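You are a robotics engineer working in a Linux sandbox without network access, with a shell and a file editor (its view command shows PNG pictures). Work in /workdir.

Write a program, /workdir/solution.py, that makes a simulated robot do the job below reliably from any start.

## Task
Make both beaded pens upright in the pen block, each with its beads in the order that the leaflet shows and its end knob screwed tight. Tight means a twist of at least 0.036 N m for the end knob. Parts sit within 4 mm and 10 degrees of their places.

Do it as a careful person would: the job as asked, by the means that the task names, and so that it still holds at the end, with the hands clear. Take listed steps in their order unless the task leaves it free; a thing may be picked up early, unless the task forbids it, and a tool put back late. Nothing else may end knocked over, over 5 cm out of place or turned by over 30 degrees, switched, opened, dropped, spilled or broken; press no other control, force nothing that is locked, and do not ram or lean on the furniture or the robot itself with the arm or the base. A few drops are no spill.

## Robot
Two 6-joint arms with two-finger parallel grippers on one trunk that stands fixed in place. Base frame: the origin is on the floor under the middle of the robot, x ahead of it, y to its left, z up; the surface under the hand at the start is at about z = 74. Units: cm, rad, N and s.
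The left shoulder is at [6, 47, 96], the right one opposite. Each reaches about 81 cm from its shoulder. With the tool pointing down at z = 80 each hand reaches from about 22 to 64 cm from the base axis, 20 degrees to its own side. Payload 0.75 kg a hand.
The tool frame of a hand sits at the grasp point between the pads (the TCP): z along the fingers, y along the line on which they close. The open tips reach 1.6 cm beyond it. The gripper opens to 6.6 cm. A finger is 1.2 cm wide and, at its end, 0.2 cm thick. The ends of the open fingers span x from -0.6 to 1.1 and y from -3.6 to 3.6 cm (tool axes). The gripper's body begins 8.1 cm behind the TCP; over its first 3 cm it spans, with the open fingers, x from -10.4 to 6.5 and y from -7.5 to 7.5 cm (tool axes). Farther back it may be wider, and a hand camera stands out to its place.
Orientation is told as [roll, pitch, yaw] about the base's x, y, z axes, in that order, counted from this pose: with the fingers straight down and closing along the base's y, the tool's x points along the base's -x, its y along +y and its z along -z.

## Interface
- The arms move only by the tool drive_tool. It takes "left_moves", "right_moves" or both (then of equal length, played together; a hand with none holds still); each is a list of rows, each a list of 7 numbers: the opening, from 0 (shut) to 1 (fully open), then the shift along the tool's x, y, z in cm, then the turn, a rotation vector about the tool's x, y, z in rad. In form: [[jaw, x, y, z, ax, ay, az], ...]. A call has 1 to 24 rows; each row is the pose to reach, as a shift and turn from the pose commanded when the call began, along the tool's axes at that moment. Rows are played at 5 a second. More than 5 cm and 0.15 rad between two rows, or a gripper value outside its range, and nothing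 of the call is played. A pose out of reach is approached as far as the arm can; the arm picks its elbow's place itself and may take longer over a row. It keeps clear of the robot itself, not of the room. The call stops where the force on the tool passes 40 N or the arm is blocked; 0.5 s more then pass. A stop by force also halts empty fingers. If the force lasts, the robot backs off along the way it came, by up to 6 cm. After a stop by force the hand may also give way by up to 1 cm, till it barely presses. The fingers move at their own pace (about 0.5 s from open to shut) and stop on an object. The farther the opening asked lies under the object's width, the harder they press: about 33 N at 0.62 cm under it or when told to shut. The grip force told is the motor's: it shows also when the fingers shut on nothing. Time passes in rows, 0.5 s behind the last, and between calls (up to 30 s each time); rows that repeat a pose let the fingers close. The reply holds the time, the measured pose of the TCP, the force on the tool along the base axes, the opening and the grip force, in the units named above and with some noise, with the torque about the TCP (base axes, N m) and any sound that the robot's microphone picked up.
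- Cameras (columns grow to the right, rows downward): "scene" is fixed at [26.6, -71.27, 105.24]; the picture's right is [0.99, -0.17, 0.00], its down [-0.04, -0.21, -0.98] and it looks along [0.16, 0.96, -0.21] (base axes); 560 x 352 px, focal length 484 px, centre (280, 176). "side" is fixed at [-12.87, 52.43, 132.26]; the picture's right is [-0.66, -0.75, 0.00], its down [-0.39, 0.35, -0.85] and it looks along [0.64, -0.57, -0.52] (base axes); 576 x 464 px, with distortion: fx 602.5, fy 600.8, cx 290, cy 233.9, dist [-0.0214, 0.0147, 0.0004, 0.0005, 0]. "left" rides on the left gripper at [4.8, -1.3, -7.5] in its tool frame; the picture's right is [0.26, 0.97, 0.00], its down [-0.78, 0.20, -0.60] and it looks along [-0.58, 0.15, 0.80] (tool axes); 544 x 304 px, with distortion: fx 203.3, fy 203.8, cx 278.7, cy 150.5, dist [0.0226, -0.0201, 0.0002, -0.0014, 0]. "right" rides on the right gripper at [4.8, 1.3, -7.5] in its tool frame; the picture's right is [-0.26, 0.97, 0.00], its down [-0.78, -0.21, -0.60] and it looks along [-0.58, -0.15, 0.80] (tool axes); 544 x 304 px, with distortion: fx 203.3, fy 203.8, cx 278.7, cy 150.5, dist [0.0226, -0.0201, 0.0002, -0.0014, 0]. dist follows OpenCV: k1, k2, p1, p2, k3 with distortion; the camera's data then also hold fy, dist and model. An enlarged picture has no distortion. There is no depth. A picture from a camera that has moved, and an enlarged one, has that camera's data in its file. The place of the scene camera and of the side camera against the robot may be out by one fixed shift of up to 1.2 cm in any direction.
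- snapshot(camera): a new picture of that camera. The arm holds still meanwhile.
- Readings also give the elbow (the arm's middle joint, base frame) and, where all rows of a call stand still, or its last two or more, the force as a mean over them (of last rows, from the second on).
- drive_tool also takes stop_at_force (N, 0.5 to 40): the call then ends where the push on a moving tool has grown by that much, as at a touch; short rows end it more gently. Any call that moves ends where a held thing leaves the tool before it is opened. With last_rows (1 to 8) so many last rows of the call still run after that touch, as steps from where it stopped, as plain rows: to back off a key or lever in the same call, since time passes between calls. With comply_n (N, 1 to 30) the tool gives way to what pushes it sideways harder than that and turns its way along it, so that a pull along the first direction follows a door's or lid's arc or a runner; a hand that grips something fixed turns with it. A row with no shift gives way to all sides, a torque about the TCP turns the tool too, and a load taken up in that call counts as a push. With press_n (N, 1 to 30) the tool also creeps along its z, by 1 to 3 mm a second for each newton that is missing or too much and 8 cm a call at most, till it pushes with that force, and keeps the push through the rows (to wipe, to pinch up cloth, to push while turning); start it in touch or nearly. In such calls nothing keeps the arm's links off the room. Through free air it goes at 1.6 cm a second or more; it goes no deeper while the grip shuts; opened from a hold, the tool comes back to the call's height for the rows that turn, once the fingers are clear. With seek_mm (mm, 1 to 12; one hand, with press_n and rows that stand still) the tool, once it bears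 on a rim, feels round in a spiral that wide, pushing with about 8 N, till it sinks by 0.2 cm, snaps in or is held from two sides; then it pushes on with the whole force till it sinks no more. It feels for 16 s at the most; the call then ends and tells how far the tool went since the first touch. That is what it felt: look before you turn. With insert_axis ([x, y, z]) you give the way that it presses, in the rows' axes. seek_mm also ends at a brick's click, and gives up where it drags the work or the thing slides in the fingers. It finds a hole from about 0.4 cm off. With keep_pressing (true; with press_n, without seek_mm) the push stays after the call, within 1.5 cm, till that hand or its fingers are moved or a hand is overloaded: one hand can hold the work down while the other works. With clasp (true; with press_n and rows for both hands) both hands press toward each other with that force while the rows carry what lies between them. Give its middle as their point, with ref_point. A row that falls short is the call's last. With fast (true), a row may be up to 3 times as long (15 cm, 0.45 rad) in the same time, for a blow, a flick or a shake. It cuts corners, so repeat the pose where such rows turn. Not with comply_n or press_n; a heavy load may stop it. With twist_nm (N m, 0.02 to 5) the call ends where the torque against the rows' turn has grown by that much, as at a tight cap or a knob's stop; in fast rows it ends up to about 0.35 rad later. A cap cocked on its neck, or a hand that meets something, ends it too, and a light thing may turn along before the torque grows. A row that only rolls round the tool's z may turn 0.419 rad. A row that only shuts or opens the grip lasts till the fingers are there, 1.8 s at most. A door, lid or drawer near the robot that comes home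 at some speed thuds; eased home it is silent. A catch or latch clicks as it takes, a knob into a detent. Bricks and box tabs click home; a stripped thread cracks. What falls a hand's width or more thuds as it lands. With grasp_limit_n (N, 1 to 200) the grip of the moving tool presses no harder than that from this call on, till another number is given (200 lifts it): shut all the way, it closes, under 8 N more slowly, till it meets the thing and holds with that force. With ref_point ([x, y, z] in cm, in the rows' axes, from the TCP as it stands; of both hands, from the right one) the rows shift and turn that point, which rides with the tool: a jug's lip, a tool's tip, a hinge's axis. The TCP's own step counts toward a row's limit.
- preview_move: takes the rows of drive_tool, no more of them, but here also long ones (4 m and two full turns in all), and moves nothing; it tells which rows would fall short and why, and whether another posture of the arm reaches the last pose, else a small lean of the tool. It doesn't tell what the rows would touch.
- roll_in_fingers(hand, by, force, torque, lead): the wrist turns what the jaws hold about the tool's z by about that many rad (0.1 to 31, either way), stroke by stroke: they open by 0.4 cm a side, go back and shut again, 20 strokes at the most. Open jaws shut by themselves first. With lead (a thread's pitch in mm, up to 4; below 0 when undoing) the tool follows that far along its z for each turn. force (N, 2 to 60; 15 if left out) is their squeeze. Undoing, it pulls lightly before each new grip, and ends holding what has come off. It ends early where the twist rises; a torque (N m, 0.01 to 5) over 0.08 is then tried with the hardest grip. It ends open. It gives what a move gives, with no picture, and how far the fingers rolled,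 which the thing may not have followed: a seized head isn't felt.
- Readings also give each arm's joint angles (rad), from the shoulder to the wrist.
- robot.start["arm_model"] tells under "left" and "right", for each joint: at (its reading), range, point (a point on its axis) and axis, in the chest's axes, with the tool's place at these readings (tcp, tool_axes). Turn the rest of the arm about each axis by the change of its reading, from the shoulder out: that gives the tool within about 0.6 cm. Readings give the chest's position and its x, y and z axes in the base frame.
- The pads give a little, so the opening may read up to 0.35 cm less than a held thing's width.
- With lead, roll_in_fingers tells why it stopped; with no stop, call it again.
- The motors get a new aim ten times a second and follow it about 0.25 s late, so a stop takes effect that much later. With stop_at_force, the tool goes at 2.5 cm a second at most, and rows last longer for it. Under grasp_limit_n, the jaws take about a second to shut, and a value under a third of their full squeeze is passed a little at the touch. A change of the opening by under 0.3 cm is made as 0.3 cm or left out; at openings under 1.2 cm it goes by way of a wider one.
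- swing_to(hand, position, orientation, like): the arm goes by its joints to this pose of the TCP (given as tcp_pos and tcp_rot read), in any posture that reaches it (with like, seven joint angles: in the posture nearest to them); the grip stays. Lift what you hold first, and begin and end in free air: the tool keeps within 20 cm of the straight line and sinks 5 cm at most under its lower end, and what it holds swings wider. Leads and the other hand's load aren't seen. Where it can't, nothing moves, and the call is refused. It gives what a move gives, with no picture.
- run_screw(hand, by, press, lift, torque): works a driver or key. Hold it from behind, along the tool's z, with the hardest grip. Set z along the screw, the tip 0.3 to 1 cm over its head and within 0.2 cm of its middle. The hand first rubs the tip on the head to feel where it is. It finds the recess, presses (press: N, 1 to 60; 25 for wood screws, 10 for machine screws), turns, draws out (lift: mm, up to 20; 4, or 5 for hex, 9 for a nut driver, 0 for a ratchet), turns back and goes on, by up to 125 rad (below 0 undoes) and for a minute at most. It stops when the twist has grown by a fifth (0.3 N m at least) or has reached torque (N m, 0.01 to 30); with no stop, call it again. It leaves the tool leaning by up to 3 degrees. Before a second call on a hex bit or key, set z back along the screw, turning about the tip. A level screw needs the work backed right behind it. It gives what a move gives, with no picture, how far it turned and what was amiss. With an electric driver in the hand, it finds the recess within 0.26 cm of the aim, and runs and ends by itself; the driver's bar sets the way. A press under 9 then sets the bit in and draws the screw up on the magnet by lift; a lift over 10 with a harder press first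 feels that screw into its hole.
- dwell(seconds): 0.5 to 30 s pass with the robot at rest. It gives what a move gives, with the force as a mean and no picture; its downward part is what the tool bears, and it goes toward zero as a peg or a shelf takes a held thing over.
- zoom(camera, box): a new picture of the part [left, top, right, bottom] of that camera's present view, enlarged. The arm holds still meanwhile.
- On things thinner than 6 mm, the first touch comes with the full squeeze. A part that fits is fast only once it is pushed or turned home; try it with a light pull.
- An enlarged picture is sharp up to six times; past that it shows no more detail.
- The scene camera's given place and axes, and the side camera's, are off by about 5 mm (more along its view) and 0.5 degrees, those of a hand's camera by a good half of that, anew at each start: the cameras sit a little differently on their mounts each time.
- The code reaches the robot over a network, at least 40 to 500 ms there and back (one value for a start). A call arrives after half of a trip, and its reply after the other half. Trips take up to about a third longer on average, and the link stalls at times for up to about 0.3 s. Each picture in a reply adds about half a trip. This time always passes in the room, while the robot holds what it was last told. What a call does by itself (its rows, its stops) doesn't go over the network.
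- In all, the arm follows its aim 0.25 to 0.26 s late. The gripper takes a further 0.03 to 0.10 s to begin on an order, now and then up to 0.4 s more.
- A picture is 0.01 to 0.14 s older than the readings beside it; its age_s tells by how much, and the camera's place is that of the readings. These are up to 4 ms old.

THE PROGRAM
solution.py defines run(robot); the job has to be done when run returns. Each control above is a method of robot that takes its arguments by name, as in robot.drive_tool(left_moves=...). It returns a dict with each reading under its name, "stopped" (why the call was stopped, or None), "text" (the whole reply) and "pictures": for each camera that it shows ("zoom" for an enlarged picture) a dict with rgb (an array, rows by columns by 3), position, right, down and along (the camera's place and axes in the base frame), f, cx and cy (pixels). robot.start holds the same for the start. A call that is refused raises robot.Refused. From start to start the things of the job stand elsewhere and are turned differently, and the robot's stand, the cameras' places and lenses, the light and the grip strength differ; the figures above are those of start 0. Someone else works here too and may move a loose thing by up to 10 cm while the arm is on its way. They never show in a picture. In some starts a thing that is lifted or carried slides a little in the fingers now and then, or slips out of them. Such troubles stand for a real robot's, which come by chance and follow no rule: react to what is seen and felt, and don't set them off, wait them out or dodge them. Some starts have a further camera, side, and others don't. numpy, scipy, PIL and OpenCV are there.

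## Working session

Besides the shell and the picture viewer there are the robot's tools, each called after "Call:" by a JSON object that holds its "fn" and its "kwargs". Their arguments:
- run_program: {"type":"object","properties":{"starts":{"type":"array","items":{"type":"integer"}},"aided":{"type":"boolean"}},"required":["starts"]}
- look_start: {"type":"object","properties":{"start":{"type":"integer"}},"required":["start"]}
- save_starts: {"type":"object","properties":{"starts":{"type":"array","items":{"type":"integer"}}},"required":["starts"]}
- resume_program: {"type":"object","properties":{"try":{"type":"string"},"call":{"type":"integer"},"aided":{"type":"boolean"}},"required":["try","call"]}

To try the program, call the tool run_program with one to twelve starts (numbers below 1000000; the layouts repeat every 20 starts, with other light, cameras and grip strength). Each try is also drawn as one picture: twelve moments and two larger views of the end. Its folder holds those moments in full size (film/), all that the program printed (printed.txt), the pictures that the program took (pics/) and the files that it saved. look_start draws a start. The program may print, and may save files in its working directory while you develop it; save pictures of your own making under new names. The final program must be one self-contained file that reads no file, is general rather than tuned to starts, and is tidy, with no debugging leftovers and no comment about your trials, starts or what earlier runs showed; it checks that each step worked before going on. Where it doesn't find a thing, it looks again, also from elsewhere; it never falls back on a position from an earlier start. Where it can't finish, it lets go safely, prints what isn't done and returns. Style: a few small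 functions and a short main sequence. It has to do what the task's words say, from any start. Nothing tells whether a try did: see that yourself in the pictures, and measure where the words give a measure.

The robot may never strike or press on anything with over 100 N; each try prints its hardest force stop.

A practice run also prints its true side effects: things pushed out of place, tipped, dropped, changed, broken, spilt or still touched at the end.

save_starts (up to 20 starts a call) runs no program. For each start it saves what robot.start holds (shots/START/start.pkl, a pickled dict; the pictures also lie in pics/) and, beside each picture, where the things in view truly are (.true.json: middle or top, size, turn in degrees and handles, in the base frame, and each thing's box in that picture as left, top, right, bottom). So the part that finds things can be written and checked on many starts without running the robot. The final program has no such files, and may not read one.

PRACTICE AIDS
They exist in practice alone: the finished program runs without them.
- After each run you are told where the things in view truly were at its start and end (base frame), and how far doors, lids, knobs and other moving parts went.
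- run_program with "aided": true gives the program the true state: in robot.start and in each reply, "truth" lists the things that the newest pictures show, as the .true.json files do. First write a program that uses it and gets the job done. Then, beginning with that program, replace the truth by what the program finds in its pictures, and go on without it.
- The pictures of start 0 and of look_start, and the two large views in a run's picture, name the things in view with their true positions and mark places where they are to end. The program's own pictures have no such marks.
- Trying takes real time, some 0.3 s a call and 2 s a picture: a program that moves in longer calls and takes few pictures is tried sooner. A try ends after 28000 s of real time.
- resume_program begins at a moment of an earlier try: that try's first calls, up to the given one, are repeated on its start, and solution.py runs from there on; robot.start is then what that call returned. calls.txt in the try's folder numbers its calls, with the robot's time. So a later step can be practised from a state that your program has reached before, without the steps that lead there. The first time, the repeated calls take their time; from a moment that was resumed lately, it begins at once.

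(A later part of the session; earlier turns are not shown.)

```bash
cd /workdir; sed -n 251,761p dev/act.py
```

```text
def bring_forward(bench, part):
    """Moves a part that the standing pens would hide to a free spot."""
    if part.centre is None:
        return
    now, later = (min(grasps(room, arm, part, ALL_GRASPS)[1].min() for arm in bench.arms)
                  for room in (bench.room([part]), bench.room([part], bench.finished_pens())))
    if later > now + 1.5:
        fetch(bench, part, {arm: 4 * (LEANS - .3) ** 2 for arm in bench.arms}, aside=True)


# ---------------------------------------------------------------- standing the pens in the block

def examine_pen(bench, arm, pen):
    """Measures a pen that lies, whichever way round."""
    views = bench.two_looks(arm, pen.point(-2.5), 5.5, .35)
    ways = [(pen.centre, pen.axes), (pen.point(-7), pen.axes @ about(0, np.pi))]
    centre, axes, score = max((fit(views, pen.shape(), *way, .45, [.06, .06, 0]) for way in ways), key=lambda f: f[2])
    if score < .5:
        raise Trouble(f'the {pen} is not where it was')
    pen.centre, pen.axes = centre, axes


def pen_grasps(room, arm, centre, heading, rolls=(0,)):
    """For each of the PEN_LEANS, the tool's place and axes on a lying pen, at the best of some rolls about it, and the cost."""
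    roll, lean = lattice(rolls, PEN_LEANS).T
    axes, floor = about(2, heading) @ about(0, roll) @ attitude(0, lean), max(centre[2] - 1.36, TABLE)
    places = above_floor(centre + PEN_GRIP * about(2, heading)[:, 0] - axes @ PEN_PAD, axes, floor, 2.6)
    cost = room.cost(arm, places, axes, 2.4) + room.cost(arm, places + 3.5 * UP, axes, 2.4) + 15 * roll ** 2
    best = cost.reshape(len(rolls), -1).argmin(0) * len(PEN_LEANS) + np.arange(len(PEN_LEANS))
    return places[best], axes[best], cost[best]


def beds(bench, room):
    """Where a pen may be laid on the mat: its centres and headings."""
    for *spot, heading in lattice(np.arange(30, 52, 3), np.arange(-12, 20, 3), HEADINGS[::2]):
        centre = np.append(spot, TABLE + .56)
        shaft = centre + 2.5 * UP + np.outer(np.linspace(-9, 9, 13), about(2, heading)[:, 0])
        if room.distance(shaft).min() > 2.9 and shaft[:, 0].min() > bench.front + 1:
            yield centre, heading


def choose_for_pen(bench, pen):
    """The best arm, place and axes to take a lying pen with, and a bed to lay it on for the other arm, if need be."""
    room, upright = bench.room([pen]), attitudes(HEADINGS, np.pi / 2 + PEN_LEANS)[0]
    picks = {arm: pen_grasps(room, arm, pen.centre, bearing(pen.axes[:, 2]), np.arange(-3, 4) * .12) for arm in bench.arms}
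    inserts = {arm: by_lean(sum(room.cost(arm, bench.block.stand(pen) + (PEN_GRIP + lift) * UP - upright @ PEN_PAD, upright, 2.4)
                                for lift in (0, 5))) for arm in bench.arms}
    options = [(picks[arm][2] + inserts[arm], arm, None) for arm in bench.arms]
    for bed in beds(bench, room) if min(o[0].min() for o in options) > 12 else ():
        there = {arm: pen_grasps(room, arm, *bed)[2] for arm in bench.arms}
        later = 5 + min((there[arm] + inserts[arm]).min() for arm in bench.arms)
        options += [(picks[arm][2] + there[arm] + later, arm, bed) for arm in bench.arms]
    total, arm, bed = min(options, key=lambda o: o[0].min())
    if not np.isfinite(total.min()):
        raise Trouble(f'no arm can take the {pen} to its hole')
    return arm, picks[arm][0][total.argmin()], picks[arm][1][total.argmin()], bed


def lay_down(bench, arm, bed=None):
    """Lays the pen in a hand on a bed, or on the handiest one."""
    pen, room = arm.held, bench.room()
    centre, heading = bed or min(beds(bench, room), key=lambda b: pen_grasps(room, arm, *b)[2].mean())
    axes = attitude(heading, np.arcsin(arm.hold[1][2, 2]) + .05 * bool(pen.beads))
    place = above_floor((centre + (.1 + .35 * bool(pen.beads)) * UP - axes @ arm.hold[0])[None], axes[None], TABLE, 2.4)[0]
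    travel(room, bench.use(arm), arm.reach(place + 4 * UP, axes))
    touch_down(arm, place, axes)
    arm.release(2.4)
    arm.glide(place + 4 * UP, axes)


def find_hole(bench, arm, pen):
    hole = bench.block.hole(pen)
    views = bench.two_looks(arm, hole, 2.2, .45)
    centre, axes, _ = fit(views, HOLE, hole, np.eye(3), [.6, .6, .3], 0)
    if scores(views, HOLE, centre, axes).min() < .4:
        raise Trouble(f'the hole for the {pen} is not where it was')
    bench.move_block(bench.block.centre + (centre - hole) * [1, 1, 0])
    return centre


def insert(bench, arm, pen):
    """Stands the pen in a hand in its hole."""
    hole = find_hole(bench, arm, pen)
    check_pen_hold(arm)
    stand = hole + (PEN_END - SUNK) * UP
    axes = best_upright(bench.room(), arm, [stand, stand + 5 * UP], 2.4)
    travel(bench.room(), arm, arm.reach(stand + 6 * UP - axes @ arm.hold[0], axes), rest=2)
    check_pen_hold(arm)
    axes = righting(axes @ arm.hold[1][:, 2]) @ axes
    place = stand - axes @ arm.hold[0]
    come_down(arm, arm.hold[0] - PEN_END * arm.hold[1][:, 2], place + SUNK * UP, axes, SUNK - .15, force=5, slack=.2)
    if arm.carried()[0][2] > stand[2] + .8:
        raise Trouble(f'the {pen} does not go into its hole')
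    pen.standing = True
    leave_standing(bench, arm)


def leave_standing(bench, arm):
    """Lets go of a pen in its hole, and sees that it stands there."""
    pen, hole = arm.held, bench.block.hole(arm.held)
    arm.release(3.2)
    back_off(bench, arm)
    view = peek(bench.room(), arm, pen.point(-2.5), 3.5, 1.15)
    stand = np.append(pen.centre[:2], bench.block.stand(pen)[2])
    if fit([view], pen.shape(), stand, pen.axes, [.2, .2, .3], [.04, .04, 0])[2] < .3:
        raise Trouble(f'the {pen} does not stand in its hole')
    bench.move_block(bench.block.centre + (pen.point(SUNK - PEN_END) - hole) * [.5, .5, 0])


def inspect(bench, pen):
    """Looks at a pen in the block; gives how many of its beads show in their places, from the barrel up, and its lean."""
    views = bench.two_looks(bench.nearest(pen.centre), pen.point(2), 7, 1.1)
    centre, axes, _ = fit(views, pen.whole(), *bench.pose_of(pen), [.3, .3, .1], [.04, .04, 0])
    shown = [max(filled(view, Thing(name, centre + pen.seat(k) * axes[:, 2], axes)) for view in views) > .2 for k, name in enumerate(pen.beads)]
    return (shown + [False]).index(False), norm(axes[:2, 2])


def stand_pen(bench, pen):
    """Stands a pen in its hole if it lies; beads that it has lost meanwhile count as loose again."""
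    for _ in range(3):
        if not pen.standing:
            examine_pen(bench, choose_for_pen(bench, pen)[0], pen)
            arm, place, axes, bed = choose_for_pen(bench, pen)
            pick(bench, arm, pen, place, axes, 2.6)
            pen.has_lain = True
            if bed:
                check_pen_hold(arm)
                lay_down(bench, arm, bed)
            else:
                insert(bench, arm, pen)
    if not pen.standing:
        raise Trouble(f'there is no way to take the {pen} to its hole')
    if pen.has_lain and pen.beads and not pen.capped:
        count = inspect(bench, pen)[0]
        bench.loose += [Thing(name) for name in pen.beads[count:]]
        del pen.beads[count:]
    pen.has_lain = False


def level_with_block(bench):
    """Takes the height of the block's top as the measure for both arms' heights."""
    pen = bench.pens[0]
    rise = BLOCK_TOP - find_hole(bench, bench.nearest(bench.block.hole(pen)), pen)[2]
    for arm in bench.arms:
        arm.errors[10] += rise


# ---------------------------------------------------------------- threading

def threading_way(pen, part):
    """Where a bead hovers over the rod, and how far down it is taken."""
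    half, seat = HALF[part.name], pen.seat(len(pen.beads))
    return PEN_END + half + 2, max(seat + .15, min(seat + .8, PEN_END - half - .7))


def threading_costs(bench, pen, part):
    """For each arm, what it costs to thread a bead that is held at each of the LEANS."""
    room, liking = bench.room([pen]), np.where(LEANS < .1, np.inf, 4 * (LEANS - .3) ** 2)
    places = [bench.on_pen(pen, z) - GRASPS @ BEAD_PAD for z in threading_way(pen, part)]
    return {arm: by_lean(sum(room.cost(arm, p, GRASPS, 3) for p in places)) + liking for arm in bench.arms}


def come_over(bench, arm, pen, place, axes):
    """Brings a hand to a pose over a pen; gives close pictures of the pen's end from aside and from there, and the pen's pose."""
    room, camera = bench.room(), [place + axes @ arm.mount[0]]
    wide = [peek(room, arm, bench.on_pen(pen, 1), 5.5, .9, camera)]
    close = [peek(room, arm, bench.on_pen(pen, PEN_END), 1.8, .7, camera)]
    end = bench.on_pen(pen, PEN_END)
    travel(room, arm, arm.reach(place, axes), rest=3)
    wide.append(arm.look(bench.on_pen(pen, 3), 5))
    close.append(arm.look(end - .3 * UP, 1.6))
    close[0].place = close[0].place + bench.on_pen(pen, PEN_END) - end      # an arm that holds the pen creeps
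    return close, *fit(wide, pen.whole(), *bench.pose_of(pen), [.35, .35, .2 if bench.holder else .05], [.04, .04, 0])[:2]


def hover_over_rod(bench, arm, pen, axes):
    """Brings the part in a hand over a pen's rod; gives where that ends."""
    out_of_sight = [max(1 - 3 * np.arccos(-.9999 * axes[2, 2]), 0), 0, 0]
    place = bench.on_pen(pen, PEN_END) + (HALF[arm.held.name] + 2) * UP - axes @ (arm.hold[0] + out_of_sight)
    views, centre, pen_axes = come_over(bench, arm, pen, place, axes)
    check_hold(arm)
    rough = centre + PEN_END * pen_axes[:, 2]
    tip, pen_axes, _ = fit(views, pen.end(), rough, pen_axes, .1, [.01, .01, 0])
    if scores(views, pen.end(), tip, pen_axes).min() < .35 or norm(tip - rough) > .4:
        raise Trouble(f'the rod of the {pen} is not to be seen')
    return tip


def slip_over(bench, arm, pen):
    """Gets the bead in a hand onto a rod, with a light push that it must give way to; gives the rod's end and the tool's axes."""
    for _ in range(3):
        axes = best_upright(bench.room([pen]), arm, [bench.on_pen(pen, z) for z in threading_way(pen, arm.held)], 3)
        tip = hover_over_rod(bench, arm, pen, axes)
        axes = righting(axes @ arm.hold[1][:, 2]) @ axes
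        if come_down(arm, arm.hold[0], tip + HALF[arm.held.name] * UP - axes @ arm.hold[0], axes, .65):
            return tip, axes
        arm.glide(arm.pose()[0] + 3 * UP, axes)
    raise Trouble(f'the {arm.held} does not go onto the rod')


def slide_down(bench, arm, pen, tip, axes):
    """Takes the bead in a hand down a rod and lets it go; gives a picture of where it should then sit."""
    bead, stand, low = arm.held, bench.block.stand(pen), threading_way(pen, arm.held)[1]
    for z, pace in ((max(low, PEN_END - HALF[bead.name] - 1.5), .4), (low, .6)):
        centre = np.append(stand[:2] + (tip - stand)[:2] * (z / PEN_END) ** 2, tip[2] - PEN_END + z)
        arm.glide(centre - axes @ arm.hold[0], axes, pace=pace, touching=True)
    arm.release(3.4)
    arm.play([arm.aim] * 2)
    bead.centre[2] = tip[2] - PEN_END + pen.seat(len(pen.beads))
    return arm.look(bead.centre, 2)


def is_seated(views, bead):
    """Tells whether a bead shows where it should sit, rather than the bare rod."""
    centre, axes, score = fit(views, bead.shape()[:1], bead.centre, bead.axes, [.25, .25, .1], [.03, .03, .5])
    bare = fit(views, BARE_ROD, bead.centre, np.eye(3), [.2, .2, 0], 0)[2]
    return score > bare + .1 and max(filled(view, Thing(bead.name, centre, axes)) for view in views) > .3


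def thread(bench, pen):
    bead, seated = bench.next_part(pen), False
    arm = fetch(bench, bead, threading_costs(bench, pen, bead))
    try:
        seated = is_seated([slide_down(bench, arm, pen, *slip_over(bench, arm, pen))], bead)
    except Stopped:
        if not arm.shut:
            raise
    back_off(bench, arm)
    bead.centre, bead.axes = bench.on_pen(pen, pen.seat(len(pen.beads))), np.eye(3)
    if not seated and not is_seated(bench.two_looks(arm, bead.centre, 2, 1), bead):
        raise Trouble(f'the {bead} is not on its pen')
    pen.beads.append(bead.name)
    bench.loose.remove(bead)


def bead_up(bench, pen, count):
    """Sees to it that a pen stands in the block with so many of its beads on."""
    stand_pen(bench, pen)
    while len(pen.beads) < count:
        thread(bench, pen)


# ---------------------------------------------------------------- the knobs

def choose_for_closing(bench, pen):
    """The arm that holds a pen, its axes for that, the arm that turns the knob, and where the pen is held meanwhile.

    The turning hand must point straight down; a pen that it cannot reach so is lifted nearer.
    """
    room, stand = bench.room([pen]), bench.block.stand(pen)
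    axes, down = attitudes(HEADINGS, [1.15, 1.25, 1.35])[0], attitude(HEADINGS[::3], 0)
    options = []
    for holder, turner in itertools.permutations(bench.arms):
        def holding(centre):
            aside = wrap(bearing(axes[:, :, 2]) - bearing(centre - holder.shoulder))
            return room.cost(holder, centre + PEN_GRIP * UP - axes @ PEN_PAD, axes, 3) + .3 * aside ** 2

        def turning(centre):
            return sum(np.sort(room.cost(turner, np.tile(centre + z * UP, (len(down), 1)), down, 2.4))[-3] for z in (9.6, 13))

        options.append((holding(stand) + turning(stand), holder, turner, None))
        lifting = holding(stand) + holding(stand + 5 * UP) + 6
        for work in lattice(np.arange(32, 50, 4), np.arange(-12, 13, 4), [stand[2] + 1.5, stand[2] + 5.5]):
            if room.distance(work + np.outer([-6, -3, 0], UP)).min() > 3.4:
                there = holding(work).reshape(len(HEADINGS), -1).min(0)
                options.append((lifting + np.tile(there, len(HEADINGS)) + turning(work) + .03 * norm(work - stand), holder, turner, work))
    total, holder, turner, work = min(options, key=lambda o: o[0].min())
    if not np.isfinite(total.min()):
        raise Trouble(f'no arm can hold the {pen}')
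    return holder, axes[total.argmin()], turner, work


def hold_pen(bench, arm, pen, axes):
    """Grips a standing pen by its barrel."""
    views = bench.two_looks(arm, pen.point(-2.5), 3.5, 1.15)
    pen.centre, pen.axes, score = fit(views, pen.shape(), pen.centre, np.eye(3), [.4, .4, .1], [.04, .04, 0])
    if score < .4:
        raise Trouble(f'the {pen} is not where it was')
    place, way_out = pen.point(PEN_GRIP) - axes @ PEN_PAD, UP / 4.5 - axes[:, 2]
    arm.opening = 3.2
    travel(bench.room(), arm, arm.reach(place + 4.5 * way_out, axes))
    arm.glide(place + 1.5 * way_out, axes)
    for back in (.9, .4, .1, 0):
        arm.nudge(PEN_PAD, pen.point(PEN_GRIP) + back * way_out)
    grasp(arm, pen)


def lift_out(arm):
    arm.held.standing = False
    arm.glide(arm.pose()[0] + 5 * UP, pace=.5, touching=True)
    check_pen_hold(arm)


def carry_to(bench, arm, work):
    """Takes the pen in a hand upright to where it is to be closed."""
    room, (places, axes) = bench.room(), upright_poses(arm, work)
    radial = attitude(bearing(work - arm.shoulder), 1.25)[:, 2]
    best = (room.cost(arm, places, axes, 1.2) + .6 * norm(axes[:, :, 2] - radial, axis=1) ** 2).argmin()
    travel(room, arm, arm.reach(places[best], axes[best]))
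    arm.glide(arm.pose()[0] + .5 * UP, rest=3)      # after a rise, the joints' friction bears a push from above


def measure_end(holder, point, height):
    """Corrects how the pen lies in a hand by where its point at some height was seen; gives its axes."""
    centre, axes = holder.carried()
    axes = righting(unit(point - centre - PEN_GRIP * axes[:, 2])).T
    holder.take(holder.held, point - height * axes[:, 2], axes)
    return axes


def straight_down(arm, point, roll):
    """The tool's axes straight over a point, with the last joint at some reading."""
    q = arm.reach(point + 4 * UP, attitude(bearing(point - arm.shoulder), 0))
    return arm.pose(np.append(q[:5], roll))[1]


def stays_on(turner, holder):
    """Draws a hand up with a light grip; tells whether the knob has stayed with the pen."""
    gap = turner.pose()[0][2] - holder.pose()[0][2]
    turner.grip(0, 6)
    with contextlib.suppress(Stopped):
        turner.glide(turner.pose()[0] + 3 * UP, touching=True)
    turner.play([turner.aim] * 2)
    return turner.shut or turner.pose()[0][2] - holder.pose()[0][2] < gap + 1.4


def start_knob(bench, turner, pen):
    """Sets the knob in a hand on the rod, and turns it till its thread has caught."""
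    for _ in range(4):
        axes = straight_down(turner, bench.on_pen(pen, PEN_END), .2 - STROKE)
        tip = hover_over_rod(bench, turner, pen, axes)
        axes = measure_end(bench.holder, tip, PEN_END) @ axes
        bore = turner.hold[0] - HALF['knob'] * turner.hold[1][:, 2]
        come_down(turner, bore, tip - axes @ bore, axes, .6, force=2.5)
        turner.roll(STROKE)
        if stays_on(turner, bench.holder):
            bench.loose.remove(turner.held)
            pen.capped = True
            turner.release(3.2)
            return back_off(bench, turner)
        turner.grip(0, SQUEEZE)
    raise Trouble('the knob does not catch its thread')


def reach_for_knob(bench, turner, pen):
    """Sees that the knob is on a pen, and brings the open fingers down beside it."""
    turner.grip(2.4)
    knob = bench.on_pen(pen, KNOB_HIGH)
    axes = straight_down(turner, knob, -STROKE)
    views, middle, pen_axes = come_over(bench, turner, pen, knob + 3 * UP - axes @ KNOB_PAD, axes)
    centre, _, score = fit(views, KNOB, middle + KNOB_HIGH * pen_axes[:, 2], pen_axes, [.15, .15, .2], [.02, .02, .25])
    if fit(views, pen.end(), middle + PEN_END * pen_axes[:, 2], pen_axes, .15, [.02, .02, 0])[2] > score + .45:
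        pen.capped = False
        bench.loose.append(Thing('knob'))
    if score < .5 or not pen.capped:
        raise Trouble(f'the knob is not to be seen on the {pen}')
    axes = measure_end(bench.holder, centre, KNOB_HIGH) @ axes
    come_down(turner, KNOB_PAD, centre - axes @ KNOB_PAD, axes, .15, slack=.15)


def screw(bench, turner, pen):
    """Turns a knob down its thread, stroke by stroke, till the twist rises twice in a row."""
    turned, seated = 0, 0
    while seated < 2:
        if turned > 60:
            raise Trouble('the knob does not get tight')
        turner.roll(0 if seated else -STROKE)
        for _ in range(5):
            if norm(turner.miss(KNOB_PAD, bench.on_pen(pen, KNOB_LOW)) * [1, 1, .55]) > .14:
                turner.nudge(KNOB_PAD, bench.on_pen(pen, KNOB_LOW))
        turner.grip(0, SQUEEZE)
        if not .9 < turner.width < 1.4:
            raise Trouble('the fingers did not close on the knob')
        before = turner.q[5]
        seated = seated + 1 if turner.roll(STROKE, .12 if seated else .4, twist_nm=.05 if seated else .04) else 0
        turned += turner.q[5] - before
        turner.grip(2.4)
    pen.closed = True
    back_off(bench, turner)


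def close(bench, pen):
    """Screws the knob onto a pen, which the other hand holds meanwhile."""
    bead_up(bench, pen, 5)
    if pen.closed:
        return
    holder, axes, turner, work = choose_for_closing(bench, pen)
    if not pen.capped:
        fetch(bench, bench.next_part(pen), {turner: np.where(LEANS == 0, 0, np.inf)})
    hold_pen(bench, holder, pen, axes)
    if work is not None:
        lift_out(holder)
        carry_to(bench, holder, work)
    check_pen_hold(holder)
    bench.holder = holder
    if not pen.capped:
        start_knob(bench, turner, pen)
    reach_for_knob(bench, turner, pen)
    screw(bench, turner, pen)
    bench.park(turner)
    put_away(bench, holder)


# ---------------------------------------------------------------- the job

def put_away(bench, arm):
    """Leaves what a hand holds: a pen in its hole, anything else on the mat."""
    bench.holder = None
    if not isinstance(arm.held, Pen):
        put_down(bench, bench.use(arm), free_spots(bench, bench.room())[0])
    elif arm.held.standing:
        leave_standing(bench, arm)
    else:
        insert(bench, arm, arm.held)


def let_go(bench):
    """After trouble: gets the hands clear of their work and empties them, a pen first."""
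    for arm in sorted(bench.arms, key=lambda a: isinstance(a.held, Pen)):
        if isinstance(arm.held, Pen) and arm.held.standing:
            arm.release(3.2)
        if arm is not bench.holder or not arm.held or arm.shut:
            back_off(bench, arm)
        if bench.holder and arm is not bench.holder:
            bench.park(arm)
    bench.holder = None
    for arm in sorted(bench.arms, key=lambda a: not isinstance(a.held, Pen)):
        try:
            if arm.held:
                put_away(bench, arm)
        except Trouble:
            back_off(bench, arm)
            if not isinstance(arm.held, Pen):
                raise
            lay_down(bench, arm)


def recover(bench):
    if bench.block.centre is not None:
        let_go(bench)
        bench.look_around()


def attempt(step, bench, *things):
    for tried in range(5):
        try:
            if tried:
                recover(bench)
            return step(bench, *things)
        except Trouble as trouble:
            print(trouble)
    raise Trouble('Trying again does not help.')


def leans(bench, pen, most):
    """Sees that a finished pen has all its beads in order; tells whether it leans too far."""
    stand_pen(bench, pen)
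    count, lean = inspect(bench, pen)
    if count < len(pen.beads):
        raise Trouble(f'the {pen.beads[count]} bead does not show in its place on the {pen}')
    return lean > most


def straighten(bench):
    """Stands the finished pens in their holes anew while they lean."""
    for most in MOST_LEAN:
        leaning = [pen for pen in bench.pens if leans(bench, pen, most)]
        if not leaning:
            return
        for pen in leaning:
            arm, axes = choose_for_closing(bench, pen)[:2]
            hold_pen(bench, arm, pen, axes)
            lift_out(arm)
            insert(bench, arm, pen)
    raise Trouble('a pen leans in its hole')


def build(bench):
    attempt(Bench.look_around, bench)
    attempt(level_with_block, bench)
    for part in bench.loose:
        attempt(bring_forward, bench, part)
    for pen in sorted(bench.pens, key=lambda p: -norm(bench.block.hole(p) - bench.nearest(p.centre).shoulder)):
        attempt(stand_pen, bench, pen)
    for count, pen in itertools.product(range(1, 6), bench.pens):
        attempt(bead_up, bench, pen, count)
    for pen in bench.pens:
        attempt(close, bench, pen)
    attempt(straighten, bench)


def report(bench):
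    for pen in bench.pens:
        left = ['to be stood in the block'] * (not pen.standing) + [f'its {name} bead' for name in LEAFLET[pen.name][len(pen.beads):]]
        left += ['its knob screwed tight'] * (not pen.closed)
        print(f'The {pen} ' + ('still needs ' + ', '.join(left) if left else 'is made') + '.')


def run(robot):
    bench = Bench(robot)
    try:
        build(bench)
    except Trouble as trouble:
        print(trouble)
        with contextlib.suppress(Trouble):
            if bench.block.centre is not None:
                let_go(bench)
    with contextlib.suppress(Trouble):
        bench.park(*bench.arms)
    report(bench)
```

Call:
{"fn": "run_program", "kwargs": {"starts": [24,31,33,34,35,37,38,39,20]}}

```text
start 24: the program ran to its end; ended at 3152 s after 1705 calls; force stops 0; side effects: none; picture: runs/047_start24/film.png
truly, at the start (base frame, cm): pen block middle [51.4, 3.3, 75.9], turned 171.0 degrees; round bead middle [47.5, -20.2, 74.8], turned 2.0 degrees; spacer bead middle [41.1, -11.2, 75.8], turned -90.0 degrees; large bead middle [31.2, -7.8, 75.0], turned -9.0 degrees; faceted bead middle [56.0, -3.9, 74.7], turned 13.0 degrees; round bead middle [62.5, -21.3, 74.7], turned -114.0 degrees; pen blank middle [51.3, 26.8, 76.2], turned -120.0 degrees; faceted bead middle [36.8, -6.0, 74.7], turned -92.0 degrees; round bead middle [38.4, -1.2, 74.7], turned 46.0 degrees; large bead middle [60.8, -12.6, 75.0], turned 65.0 degrees; spacer bead middle [51.1, -11.1, 75.8], turned -90.0 degrees; round bead middle [34.2, -15.8, 75.6], turned 126.0 degrees; pen blank middle [48.5, 21.9, 76.2], turned -120.0 degrees; end knob middle [36.7, 7.4, 74.7], turned 84.0 degrees; end knob middle [33.8, -2.1, 74.7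], turned 147.0 degrees; yarn peg middle [53.6, 36.7, 79.2], turned -90.0 degrees
truly, at the end (base frame, cm): pen block middle [51.4, 3.2, 75.9], turned 171.0 degrees; round bead middle [47.2, 4.2, 83.9], turned -107.0 degrees; spacer bead middle [55.3, 2.6, 88.5], turned -24.0 degrees; large bead middle [47.2, 4.2, 86.5], turned 148.0 degrees; faceted bead middle [47.1, 4.3, 88.2], turned -90.0 degrees; round bead middle [47.1, 4.3, 89.6], turned -118.0 degrees; pen blank middle [47.3, 4.1, 82.7], turned -39.0 degrees; faceted bead middle [55.4, 2.6, 83.9], turned -137.0 degrees; round bead middle [55.4, 2.6, 85.4], turned 35.0 degrees; large bead middle [55.3, 2.6, 87.0], turned -99.0 degrees; spacer bead middle [47.2, 4.2, 85.0], turned 118.0 degrees; round bead middle [55.3, 2.6, 89.6], turned 53.0 degrees; pen blank middle [55.3, 2.6, 82.7], turned 44.0 degrees; end knob middle [55.3, 2.6, 91.0], turned 59.0 degrees; end knob middle [47.0, 4.3, 91.0], turned -43.0 degrees; spacer ring middle [32.4, 36.5, 75.0], turned -90.0 degrees
injected slip
the pink pen does not go into its hole
injected slip
the green bead does not go onto the rod
The pink pen is made.
The teal pen is made.

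start 31: the program ran to its end; ended at 2123 s after 1115 calls; force stops 0; side effects: none; picture: runs/047_start31/film.png
truly, at the start (base frame, cm): pen block middle [51.2, 2.3, 75.9], turned -161.0 degrees; round bead middle [29.6, -4.9, 74.7], turned 44.0 degrees; spacer bead middle [40.9, -12.4, 75.8], turned -90.0 degrees; large bead middle [61.4, -13.7, 75.0], turned -115.0 degrees; faceted bead middle [42.3, -18.4, 75.6], turned -84.0 degrees; round bead middle [40.4, -6.6, 74.7], turned -107.0 degrees; pen blank middle [41.9, 26.1, 76.2], turned -115.0 degrees; faceted bead middle [56.1, -25.3, 74.8], turned -16.0 degrees; round bead middle [50.3, -5.6, 74.7], turned 113.0 degrees; large bead middle [31.6, -14.2, 75.0], turned -87.0 degrees; spacer bead middle [50.9, -12.4, 75.8], turned -90.0 degrees; round bead middle [43.9, 11.4, 74.7], turned -103.0 degrees; pen blank middle [39.6, 21.0, 76.2], turned -115.0 degrees; end knob middle [57.6, 21.1, 74.7], turned -82.0 degrees; end knob middle [40.0, 1.6, 74.7], turned 132.0 degrees; bead board middle [45.9, -15.0, 74.9], turned -90.0 degrees
truly, at the end (base frame, cm): pen block middle [51.0, 2.4, 75.9], turned -160.0 degrees; round bead middle [54.8, 3.7, 83.9], turned 89.0 degrees; spacer bead middle [48.2, 0.6, 88.4], turned -167.0 degrees; large bead middle [54.8, 3.7, 86.5], turned -136.0 degrees; faceted bead middle [54.8, 3.7, 88.2], turned 172.0 degrees; round bead middle [54.8, 3.7, 89.6], turned -111.0 degrees; pen blank middle [54.8, 3.8, 82.7], turned 37.0 degrees; faceted bead middle [47.8, 0.8, 83.9], turned 27.0 degrees; round bead middle [47.9, 0.7, 85.3], turned 73.0 degrees; large bead middle [48.1, 0.6, 87.0], turned 162.0 degrees; spacer bead middle [54.8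, 3.7, 85.0], turned -136.0 degrees; round bead middle [48.3, 0.5, 89.6], turned -40.0 degrees; pen blank middle [47.7, 0.8, 82.7], turned 65.0 degrees; end knob middle [57.6, 21.1, 74.7], turned -82.0 degrees; end knob middle [38.0, -0.9, 74.7], turned 125.0 degrees; spacer ring middle [32.4, 36.5, 75.0], turned -90.0 degrees
injected knob trouble
injected knob trouble 2
the red bead is not to be found
the red bead is not to be found
the red bead is not to be found
Trying again does not help.
The pink pen still needs its red bead, its knob screwed tight.
The teal pen still needs its knob screwed tight.

start 33: the program ran to its end; ended at 1727 s after 1024 calls; force stops 0; side effects: none; picture: runs/047_start33/film.png
truly, at the start (base frame, cm): pen block middle [43.6, 4.4, 75.9], turned 170.0 degrees; round bead middle [30.4, -16.3, 74.7], turned -46.0 degrees; spacer bead middle [40.9, -12.4, 75.8], turned -90.0 degrees; large bead middle [43.7, -7.0, 75.0], turned 117.0 degrees; faceted bead middle [32.2, -12.6, 74.7], turned 144.0 degrees; round bead middle [59.2, -18.9, 74.8], turned 57.0 degrees; pen blank middle [46.0, 21.7, 76.2], turned -57.0 degrees; faceted bead middle [58.1, -7.3, 74.7], turned 4.0 degrees; round bead middle [50.2, -4.9, 74.7], turned 2.0 degrees; large bead middle [43.8, -18.7, 75.9], turned -54.0 degrees; spacer bead middle [50.9, -12.4, 75.8], turned -90.0 degrees; round bead middle [52.8, -21.8, 74.7], turned 106.0 degrees; pen blank middle [49.0, 16.9, 76.2], turned -57.0 degrees; end knob middle [30.7, 9.4, 74.7], turned 94.0 degrees; end knob middle [32.4, -1.0, 74.7], turned 47.0 degrees; yarn peg middle [53.6, 36.7, 79.2], turned -90.0 degrees
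truly, at the end (base frame, cm): pen block middle [43.5, 4.5, 75.9], turned 170.0 degrees; round bead middle [39.6, 5.0, 83.9], turned -149.0 degrees; spacer bead middle [47.4, 3.8, 88.5], turned -161.0 degrees; large bead middle [39.6, 5.0, 86.5], turned -144.0 degrees; faceted bead middle [39.6, 4.9, 88.2], turned 163.0 degrees; round bead middle [39.6, 4.9, 89.6], turned 149.0 degrees; pen blank middle [39.6, 5.1, 82.7], turned 109.0 degrees; faceted bead middle [47.5, 3.8, 83.9], turned 27.0 degrees; round bead middle [47.4, 3.8, 85.4], turned -31.0 degrees; large bead middle [47.5, 3.8, 87.0], turned 34.0 degrees; spacer bead middle [39.6, 5.0, 85.1], turned 120.0 degrees; round bead middle [47.4, 3.8, 89.6], turned 60.0 degrees; pen blank middle [47.5, 3.8, 82.7], turned -5.0 degrees; end knob middle [47.4, 3.9, 91.0], turned 81.0 degrees; end knob middle [39.6, 4.9, 91.0], turned 44.0 degrees; spacer ring middle [32.4, 36.5, 75.0], turned -90.0 degrees
The pink pen is made.
The teal pen is made.

start 34: the program ran to its end; ended at 1395 s after 843 calls; force stops 0; side effects: none; picture: runs/047_start34/film.png
truly, at the start (base frame, cm): pen block middle [41.3, 0.8, 75.9], turned 3.0 degrees; round bead middle [57.6, -21.8, 74.7], turned 101.0 degrees; spacer bead middle [40.9, -12.4, 75.8], turned -90.0 degrees; large bead middle [33.6, -25.2, 75.0], turned 13.0 degrees; faceted bead middle [57.4, -6.1, 74.7], turned -168.0 degrees; round bead middle [52.5, -17.2, 75.6], turned -77.0 degrees; pen blank middle [45.2, 26.3, 76.2], turned -90.0 degrees; faceted bead middle [34.2, -8.1, 74.7], turned 14.0 degrees; round bead middle [60.7, -5.0, 74.7], turned 179.0 degrees; large bead middle [60.1, 10.5, 75.0], turned 27.0 degrees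; spacer bead middle [50.9, -12.4, 75.8], turned -90.0 degrees; round bead middle [37.2, -14.4, 75.6], turned -177.0 degrees; pen blank middle [45.2, 20.7, 76.2], turned -90.0 degrees; end knob middle [36.5, 13.0, 74.7], turned 39.0 degrees; end knob middle [52.8, 1.0, 74.7], turned -94.0 degrees; yarn peg middle [53.6, 36.7, 79.2], turned -90.0 degrees
truly, at the end (base frame, cm): pen block middle [41.3, 0.9, 75.9], turned 3.0 degrees; round bead middle [45.4, 1.2, 83.9], turned 97.0 degrees; spacer bead middle [37.4, 0.9, 88.5], turned -154.0 degrees; large bead middle [45.4, 1.2, 86.5], turned -74.0 degrees; faceted bead middle [45.4, 1.2, 88.2], turned 171.0 degrees; round bead middle [45.4, 1.2, 89.6], turned -2.0 degrees; pen blank middle [45.4, 1.2, 82.7], turned -6.0 degrees; faceted bead middle [37.4, 0.8, 83.9], turned -29.0 degrees; round bead middle [37.4, 0.9, 85.4], turned -88.0 degrees; large bead middle [37.4, 0.9, 87.0], turned -35.0 degrees; spacer bead middle [45.4, 1.2, 85.1], turned -29.0 degrees; round bead middle [37.4, 0.9, 89.6], turned -48.0 degrees; pen blank middle [37.4, 0.8, 82.7], turned -20.0 degrees; end knob middle [45.4, 1.2, 91.0], turned -177.0 degrees; end knob middle [37.4, 0.9, 91.0], turned 123.0 degrees; spacer ring middle [32.4, 36.5, 75.0], turned -90.0 degrees
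The pink pen is made.
The teal pen is made.

start 35: the program ran to its end; ended at 1501 s after 928 calls; force stops 0; side effects: none; picture: runs/047_start35/film.png
truly, at the start (base frame, cm): pen block middle [53.9, -4.6, 75.9], turned 34.0 degrees; round bead middle [43.0, -2.3, 74.7], turned 124.0 degrees; spacer bead middle [40.9, -22.4, 75.8], turned -90.0 degrees; large bead middle [34.0, -2.6, 75.0], turned -119.0 degrees; faceted bead middle [59.4, -31.8, 74.7], turned 101.0 degrees; round bead middle [41.5, -8.3, 74.7], turned 128.0 degrees; pen blank middle [33.8, 10.7, 76.2], turned -74.0 degrees; faceted bead middle [29.6, -30.9, 74.7], turned 17.0 degrees; round bead middle [34.4, -17.8, 74.7], turned -32.0 degrees; large bead middle [40.3, -12.8, 75.0], turned 117.0 degrees; spacer bead middle [50.9, -22.4, 75.8], turned -90.0 degrees; round bead middle [47.5, -32.1, 74.7], turned 76.0 degrees; pen blank middle [35.3, 5.3, 76.2], turned -74.0 degrees; end knob middle [46.0, 9.9, 74.7], turned -13.0 degrees; end knob middle [38.7, -16.7, 74.7], turned -5.0 degrees; pen rest middle [37.5, 8.9, 75.0], turned -74.0 degrees
truly, at the end (base frame, cm): pen block middle [54.0, -4.5, 75.9], turned 34.0 degrees; round bead middle [57.2, -2.3, 83.9], turned 168.0 degrees; spacer bead middle [50.5, -6.9, 88.5], turned -73.0 degrees; large bead middle [57.3, -2.3, 86.5], turned 178.0 degrees; faceted bead middle [57.3, -2.3, 88.2], turned 59.0 degrees; round bead middle [57.3, -2.3, 89.6], turned 179.0 degrees; pen blank middle [57.2, -2.3, 82.7], turned 16.0 degrees; faceted bead middle [50.5, -6.9, 83.9], turned -3.0 degrees; round bead middle [50.5, -6.9, 85.4], turned -27.0 degrees; large bead middle [50.5, -6.9, 87.0], turned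 63.0 degrees; spacer bead middle [57.3, -2.3, 85.1], turned -131.0 degrees; round bead middle [50.4, -6.9, 89.6], turned 100.0 degrees; pen blank middle [50.5, -6.8, 82.7], turned 56.0 degrees; end knob middle [50.4, -6.9, 91.0], turned 153.0 degrees; end knob middle [57.2, -2.3, 91.0], turned 115.0 degrees; spacer ring middle [32.4, 26.5, 75.0], turned -90.0 degrees
the red bead does not show in its place on the pink pen
The pink pen is made.
The teal pen is made.

start 37: the program ran to its end; ended at 1846 s after 837 calls; force stops 0; side effects: bp board tipped; picture: runs/047_start37/film.png
truly, at the start (base frame, cm): pen block middle [34.8, 3.9, 75.9], turned 5.0 degrees; round bead middle [55.5, 3.2, 74.7], turned 61.0 degrees; spacer bead middle [41.2, -13.1, 75.8], turned -92.0 degrees; large bead middle [45.6, 1.8, 75.0], turned -90.0 degrees; faceted bead middle [51.4, -9.6, 74.7], turned 158.0 degrees; round bead middle [32.1, -6.0, 74.7], turned 44.0 degrees; pen blank middle [44.4, 26.8, 76.2], turned -94.0 degrees; faceted bead middle [50.2, 0.9, 74.7], turned -138.0 degrees; round bead middle [46.2, -18.0, 76.1], turned 34.0 degrees; large bead middle [30.3, -15.1, 75.0], turned -58.0 degrees; spacer bead middle [51.2, -13.4, 75.8], turned -92.0 degrees; round bead middle [38.5, -2.6, 74.7], turned 98.0 degrees; pen blank middle [44.1, 21.2, 76.2], turned -94.0 degrees; end knob middle [44.4, 14.1, 74.7], turned 22.0 degrees; end knob middle [48.2, 2.0, 74.7], turned -87.0 degrees; pen rest middle [47.4, 23.8, 75.0], turned -94.0 degrees
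truly, at the end (base frame, cm): pen block middle [34.8, 4.0, 75.9], turned 5.0 degrees; round bead middle [39.2, 4.3, 83.9], turned -6.0 degrees; spacer bead middle [35.0, 8.6, 74.7], turned 11.0 degrees; large bead middle [30.3, 16.2, 75.0], turned 18.0 degrees; faceted bead middle [61.3, -12.0, 74.7], turned -15.0 degrees; round bead middle [32.1, -6.0, 74.7], turned 44.0 degrees; pen blank middle [39.1, 4.3, 82.7], turned -10.0 degrees; faceted bead middle [30.6, 4.1, 83.9], turned -69.0 degrees; round bead middle [46.0, -3.0, 74.8], turned -26.0 degrees; large bead middle [30.3, -15.1, 75.0], turned -58.0 degrees; spacer bead middle [39.3, 4.3, 85.0], turned -93.0 degrees; round bead middle [22.4, -43.9, 74.8], turned -36.0 degrees; pen blank middle [30.6, 4.0, 82.7], turned -40.0 degrees; end knob middle [44.4, 14.1, 74.7], turned 22.0 degrees; end knob middle [48.2, 2.0, 74.7], turned -87.0 degrees; spacer ring middle [32.4, 36.5, 75.0], turned -90.0 degrees
the pink pen does not go into its hole
the blue bead is not on its pen
the blue bead is not to be found
the blue bead is not to be found
the blue bead is not to be found
the blue bead is not to be found
Trying again does not help.
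The pink pen still needs its white bead, its green bead, its red bead, its knob screwed tight.
The teal pen still needs its blue bead, its orange bead, its gold bead, its pink bead, its knob screwed tight.

start 38: the program ran to its end; ended at 1228 s after 600 calls; force stops 0; side effects: none; picture: runs/047_start38/film.png
truly, at the start (base frame, cm): pen block middle [51.8, 4.1, 75.9], turned 88.0 degrees; round bead middle [44.3, 9.5, 74.7], turned -127.0 degrees; spacer bead middle [40.9, -12.4, 75.8], turned -90.0 degrees; large bead middle [54.2, 15.4, 75.0], turned 75.0 degrees; faceted bead middle [36.7, -7.0, 74.7], turned 126.0 degrees; round bead middle [42.0, -7.3, 74.7], turned 113.0 degrees; pen blank middle [44.7, 28.1, 76.2], turned -77.0 degrees; faceted bead middle [57.6, -6.5, 74.7], turned -93.0 degrees; round bead middle [29.9, -22.3, 74.7], turned 42.0 degrees; large bead middle [39.6, -23.4, 75.0], turned 92.0 degrees; spacer bead middle [50.9, -12.4, 75.8], turned -90.0 degrees; round bead middle [63.2, -22.0, 74.7], turned 10.0 degrees; pen blank middle [45.9, 22.7, 76.2], turned -77.0 degrees; end knob middle [29.1, 4.2, 74.7], turned 162.0 degrees; end knob middle [39.2, 7.5, 74.7], turned -97.0 degrees; spacer ring middle [32.4, 36.5, 75.0], turned -90.0 degrees
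truly, at the end (base frame, cm): pen block middle [51.8, 4.1, 75.9], turned 87.0 degrees; round bead middle [52.2, 8.4, 83.9], turned 151.0 degrees; spacer bead middle [40.9, -12.4, 75.8], turned -90.0 degrees; large bead middle [54.2, 15.4, 75.0], turned 75.0 degrees; faceted bead middle [36.7, -7.0, 74.7], turned 126.0 degrees; round bead middle [42.0, -7.3, 74.7], turned 113.0 degrees; pen blank middle [52.2, 8.3, 82.7], turned 6.0 degrees; faceted bead middle [58.0, 3.2, 74.7], turned -93.0 degrees; round bead middle [29.9, -22.3, 74.7], turned 42.0 degrees; large bead middle [39.6, -23.4, 75.0], turned 92.0 degrees; spacer bead middle [50.9, -12.4, 75.8], turned -90.0 degrees; round bead middle [63.2, -22.0, 74.7], turned 10.0 degrees; pen blank middle [51.6, 0.1, 82.7], turned 54.0 degrees; end knob middle [29.1, 4.2, 74.7], turned 162.0 degrees; end knob middle [39.2, 7.5, 74.7], turned -97.0 degrees; spacer ring middle [32.4, 36.5, 75.0], turned -90.0 degrees
the fingers did not close on the yellow bead
there is no way to take the yellow bead upright
there is no way to take the yellow bead upright
the yellow bead is not to be found
there is no way to take the yellow bead upright
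Trying again does not help.
The pink pen still needs its gold bead, its white bead, its green bead, its red bead, its knob screwed tight.
The teal pen still needs its yellow bead, its blue bead, its orange bead, its gold bead, its pink bead, its knob screwed tight.

start 39: the program ran to its end; ended at 1808 s after 1104 calls; force stops 0; side effects: none; picture: runs/047_start39/film.png
truly, at the start (base frame, cm): pen block middle [49.4, 2.5, 75.9], turned 6.0 degrees; round bead middle [53.2, -5.9, 74.7], turned 98.0 degrees; spacer bead middle [41.9, -16.4, 75.8], turned -91.0 degrees; large bead middle [57.8, -7.4, 75.0], turned 118.0 degrees; faceted bead middle [34.8, -15.5, 75.6], turned -79.0 degrees; round bead middle [37.7, -24.9, 74.7], turned -110.0 degrees; pen blank middle [43.1, 22.2, 76.2], turned -74.0 degrees; faceted bead middle [30.7, -24.3, 74.7], turned 154.0 degrees; round bead middle [56.1, -25.4, 74.7], turned 128.0 degrees; large bead middle [34.6, -7.6, 75.0], turned 158.0 degrees; spacer bead middle [51.9, -16.6, 75.8], turned -91.0 degrees; round bead middle [35.6, -20.5, 75.6], turned -162.0 degrees; pen blank middle [44.6, 16.8, 76.2], turned -74.0 degrees; end knob middle [33.3, -1.7, 74.7], turned -21.0 degrees; end knob middle [39.8, -7.6, 74.7], turned -88.0 degrees; bead board middle [46.8, -19.1, 74.9], turned -91.0 degrees
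truly, at the end (base frame, cm): pen block middle [49.3, 2.8, 75.9], turned 7.0 degrees; round bead middle [53.3, 3.3, 83.9], turned 94.0 degrees; spacer bead middle [45.2, 2.4, 88.5], turned 176.0 degrees; large bead middle [53.3, 3.3, 86.5], turned 164.0 degrees; faceted bead middle [53.2, 3.3, 88.2], turned 20.0 degrees; round bead middle [53.2, 3.3, 89.6], turned -139.0 degrees; pen blank middle [53.3, 3.3, 82.7], turned 6.0 degrees; faceted bead middle [45.3, 2.3, 83.9], turned -106.0 degrees; round bead middle [45.3, 2.3, 85.4], turned 78.0 degrees; large bead middle [45.2, 2.4, 87.0], turned -136.0 degrees; spacer bead middle [53.3, 3.3, 85.1], turned -15.0 degrees; round bead middle [45.2, 2.4, 89.6], turned -24.0 degrees; pen blank middle [45.3, 2.3, 82.7], turned -14.0 degrees; end knob middle [53.3, 3.3, 91.0], turned -169.0 degrees; end knob middle [45.2, 2.4, 91.0], turned -110.0 degrees; spacer ring middle [32.4, 31.5, 75.0], turned -90.0 degrees
The pink pen is made.
The teal pen is made.

start 20: the program ran to its end; ended at 2136 s after 1073 calls; force stops 0; side effects: none; picture: runs/047_start20/film.png
truly, at the start (base frame, cm): pen block middle [53.7, 4.7, 75.9], turned 89.0 degrees; round bead middle [42.9, -4.3, 74.7], turned -89.0 degrees; spacer bead middle [38.3, -11.9, 75.8], turned -93.0 degrees; large bead middle [41.1, 8.9, 75.0], turned 41.0 degrees; faceted bead middle [52.2, -8.2, 74.9], turned 163.0 degrees; round bead middle [58.3, -4.9, 74.7], turned -77.0 degrees; pen blank middle [37.4, 23.5, 76.2], turned -84.0 degrees; faceted bead middle [57.0, -14.8, 74.7], turned 14.0 degrees; round bead middle [44.7, -18.4, 75.6], turned 156.0 degrees; large bead middle [35.8, 11.9, 75.0], turned -59.0 degrees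; spacer bead middle [48.3, -12.3, 75.8], turned -93.0 degrees; round bead middle [36.7, 5.2, 74.7], turned -139.0 degrees; pen blank middle [38.0, 18.0, 76.2], turned -84.0 degrees; end knob middle [54.0, 16.0, 74.7], turned 14.0 degrees; end knob middle [45.9, 9.1, 74.7], turned -143.0 degrees; pen rest middle [40.8, 21.1, 75.0], turned -84.0 degrees
truly, at the end (base frame, cm): pen block middle [53.6, 4.7, 75.9], turned 89.0 degrees; round bead middle [53.7, 8.7, 83.9], turned 27.0 degrees; spacer bead middle [53.5, 0.8, 88.5], turned -70.0 degrees; large bead middle [53.7, 8.7, 86.5], turned 40.0 degrees; faceted bead middle [53.7, 8.7, 88.2], turned -135.0 degrees; round bead middle [53.7, 8.7, 89.6], turned 25.0 degrees; pen blank middle [53.6, 8.7, 82.7], turned 60.0 degrees; faceted bead middle [53.5, 0.8, 83.9], turned 38.0 degrees; round bead middle [53.5, 0.8, 85.4], turned 46.0 degrees; large bead middle [53.5, 0.8, 87.0], turned -13.0 degrees; spacer bead middle [53.7, 8.7, 85.1], turned -119.0 degrees; round bead middle [53.5, 0.8, 89.6], turned -98.0 degrees; pen blank middle [53.5, 0.8, 82.7], turned 15.0 degrees; end knob middle [53.5, 0.8, 91.0], turned 134.0 degrees; end knob middle [53.6, 8.7, 91.0], turned 104.0 degrees; spacer ring middle [32.4, 36.5, 75.0], turned -90.0 degrees
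the red bead does not show in its place on the pink pen
the red bead does not show in its place on the pink pen
The pink pen is made.
The teal pen is made.
```

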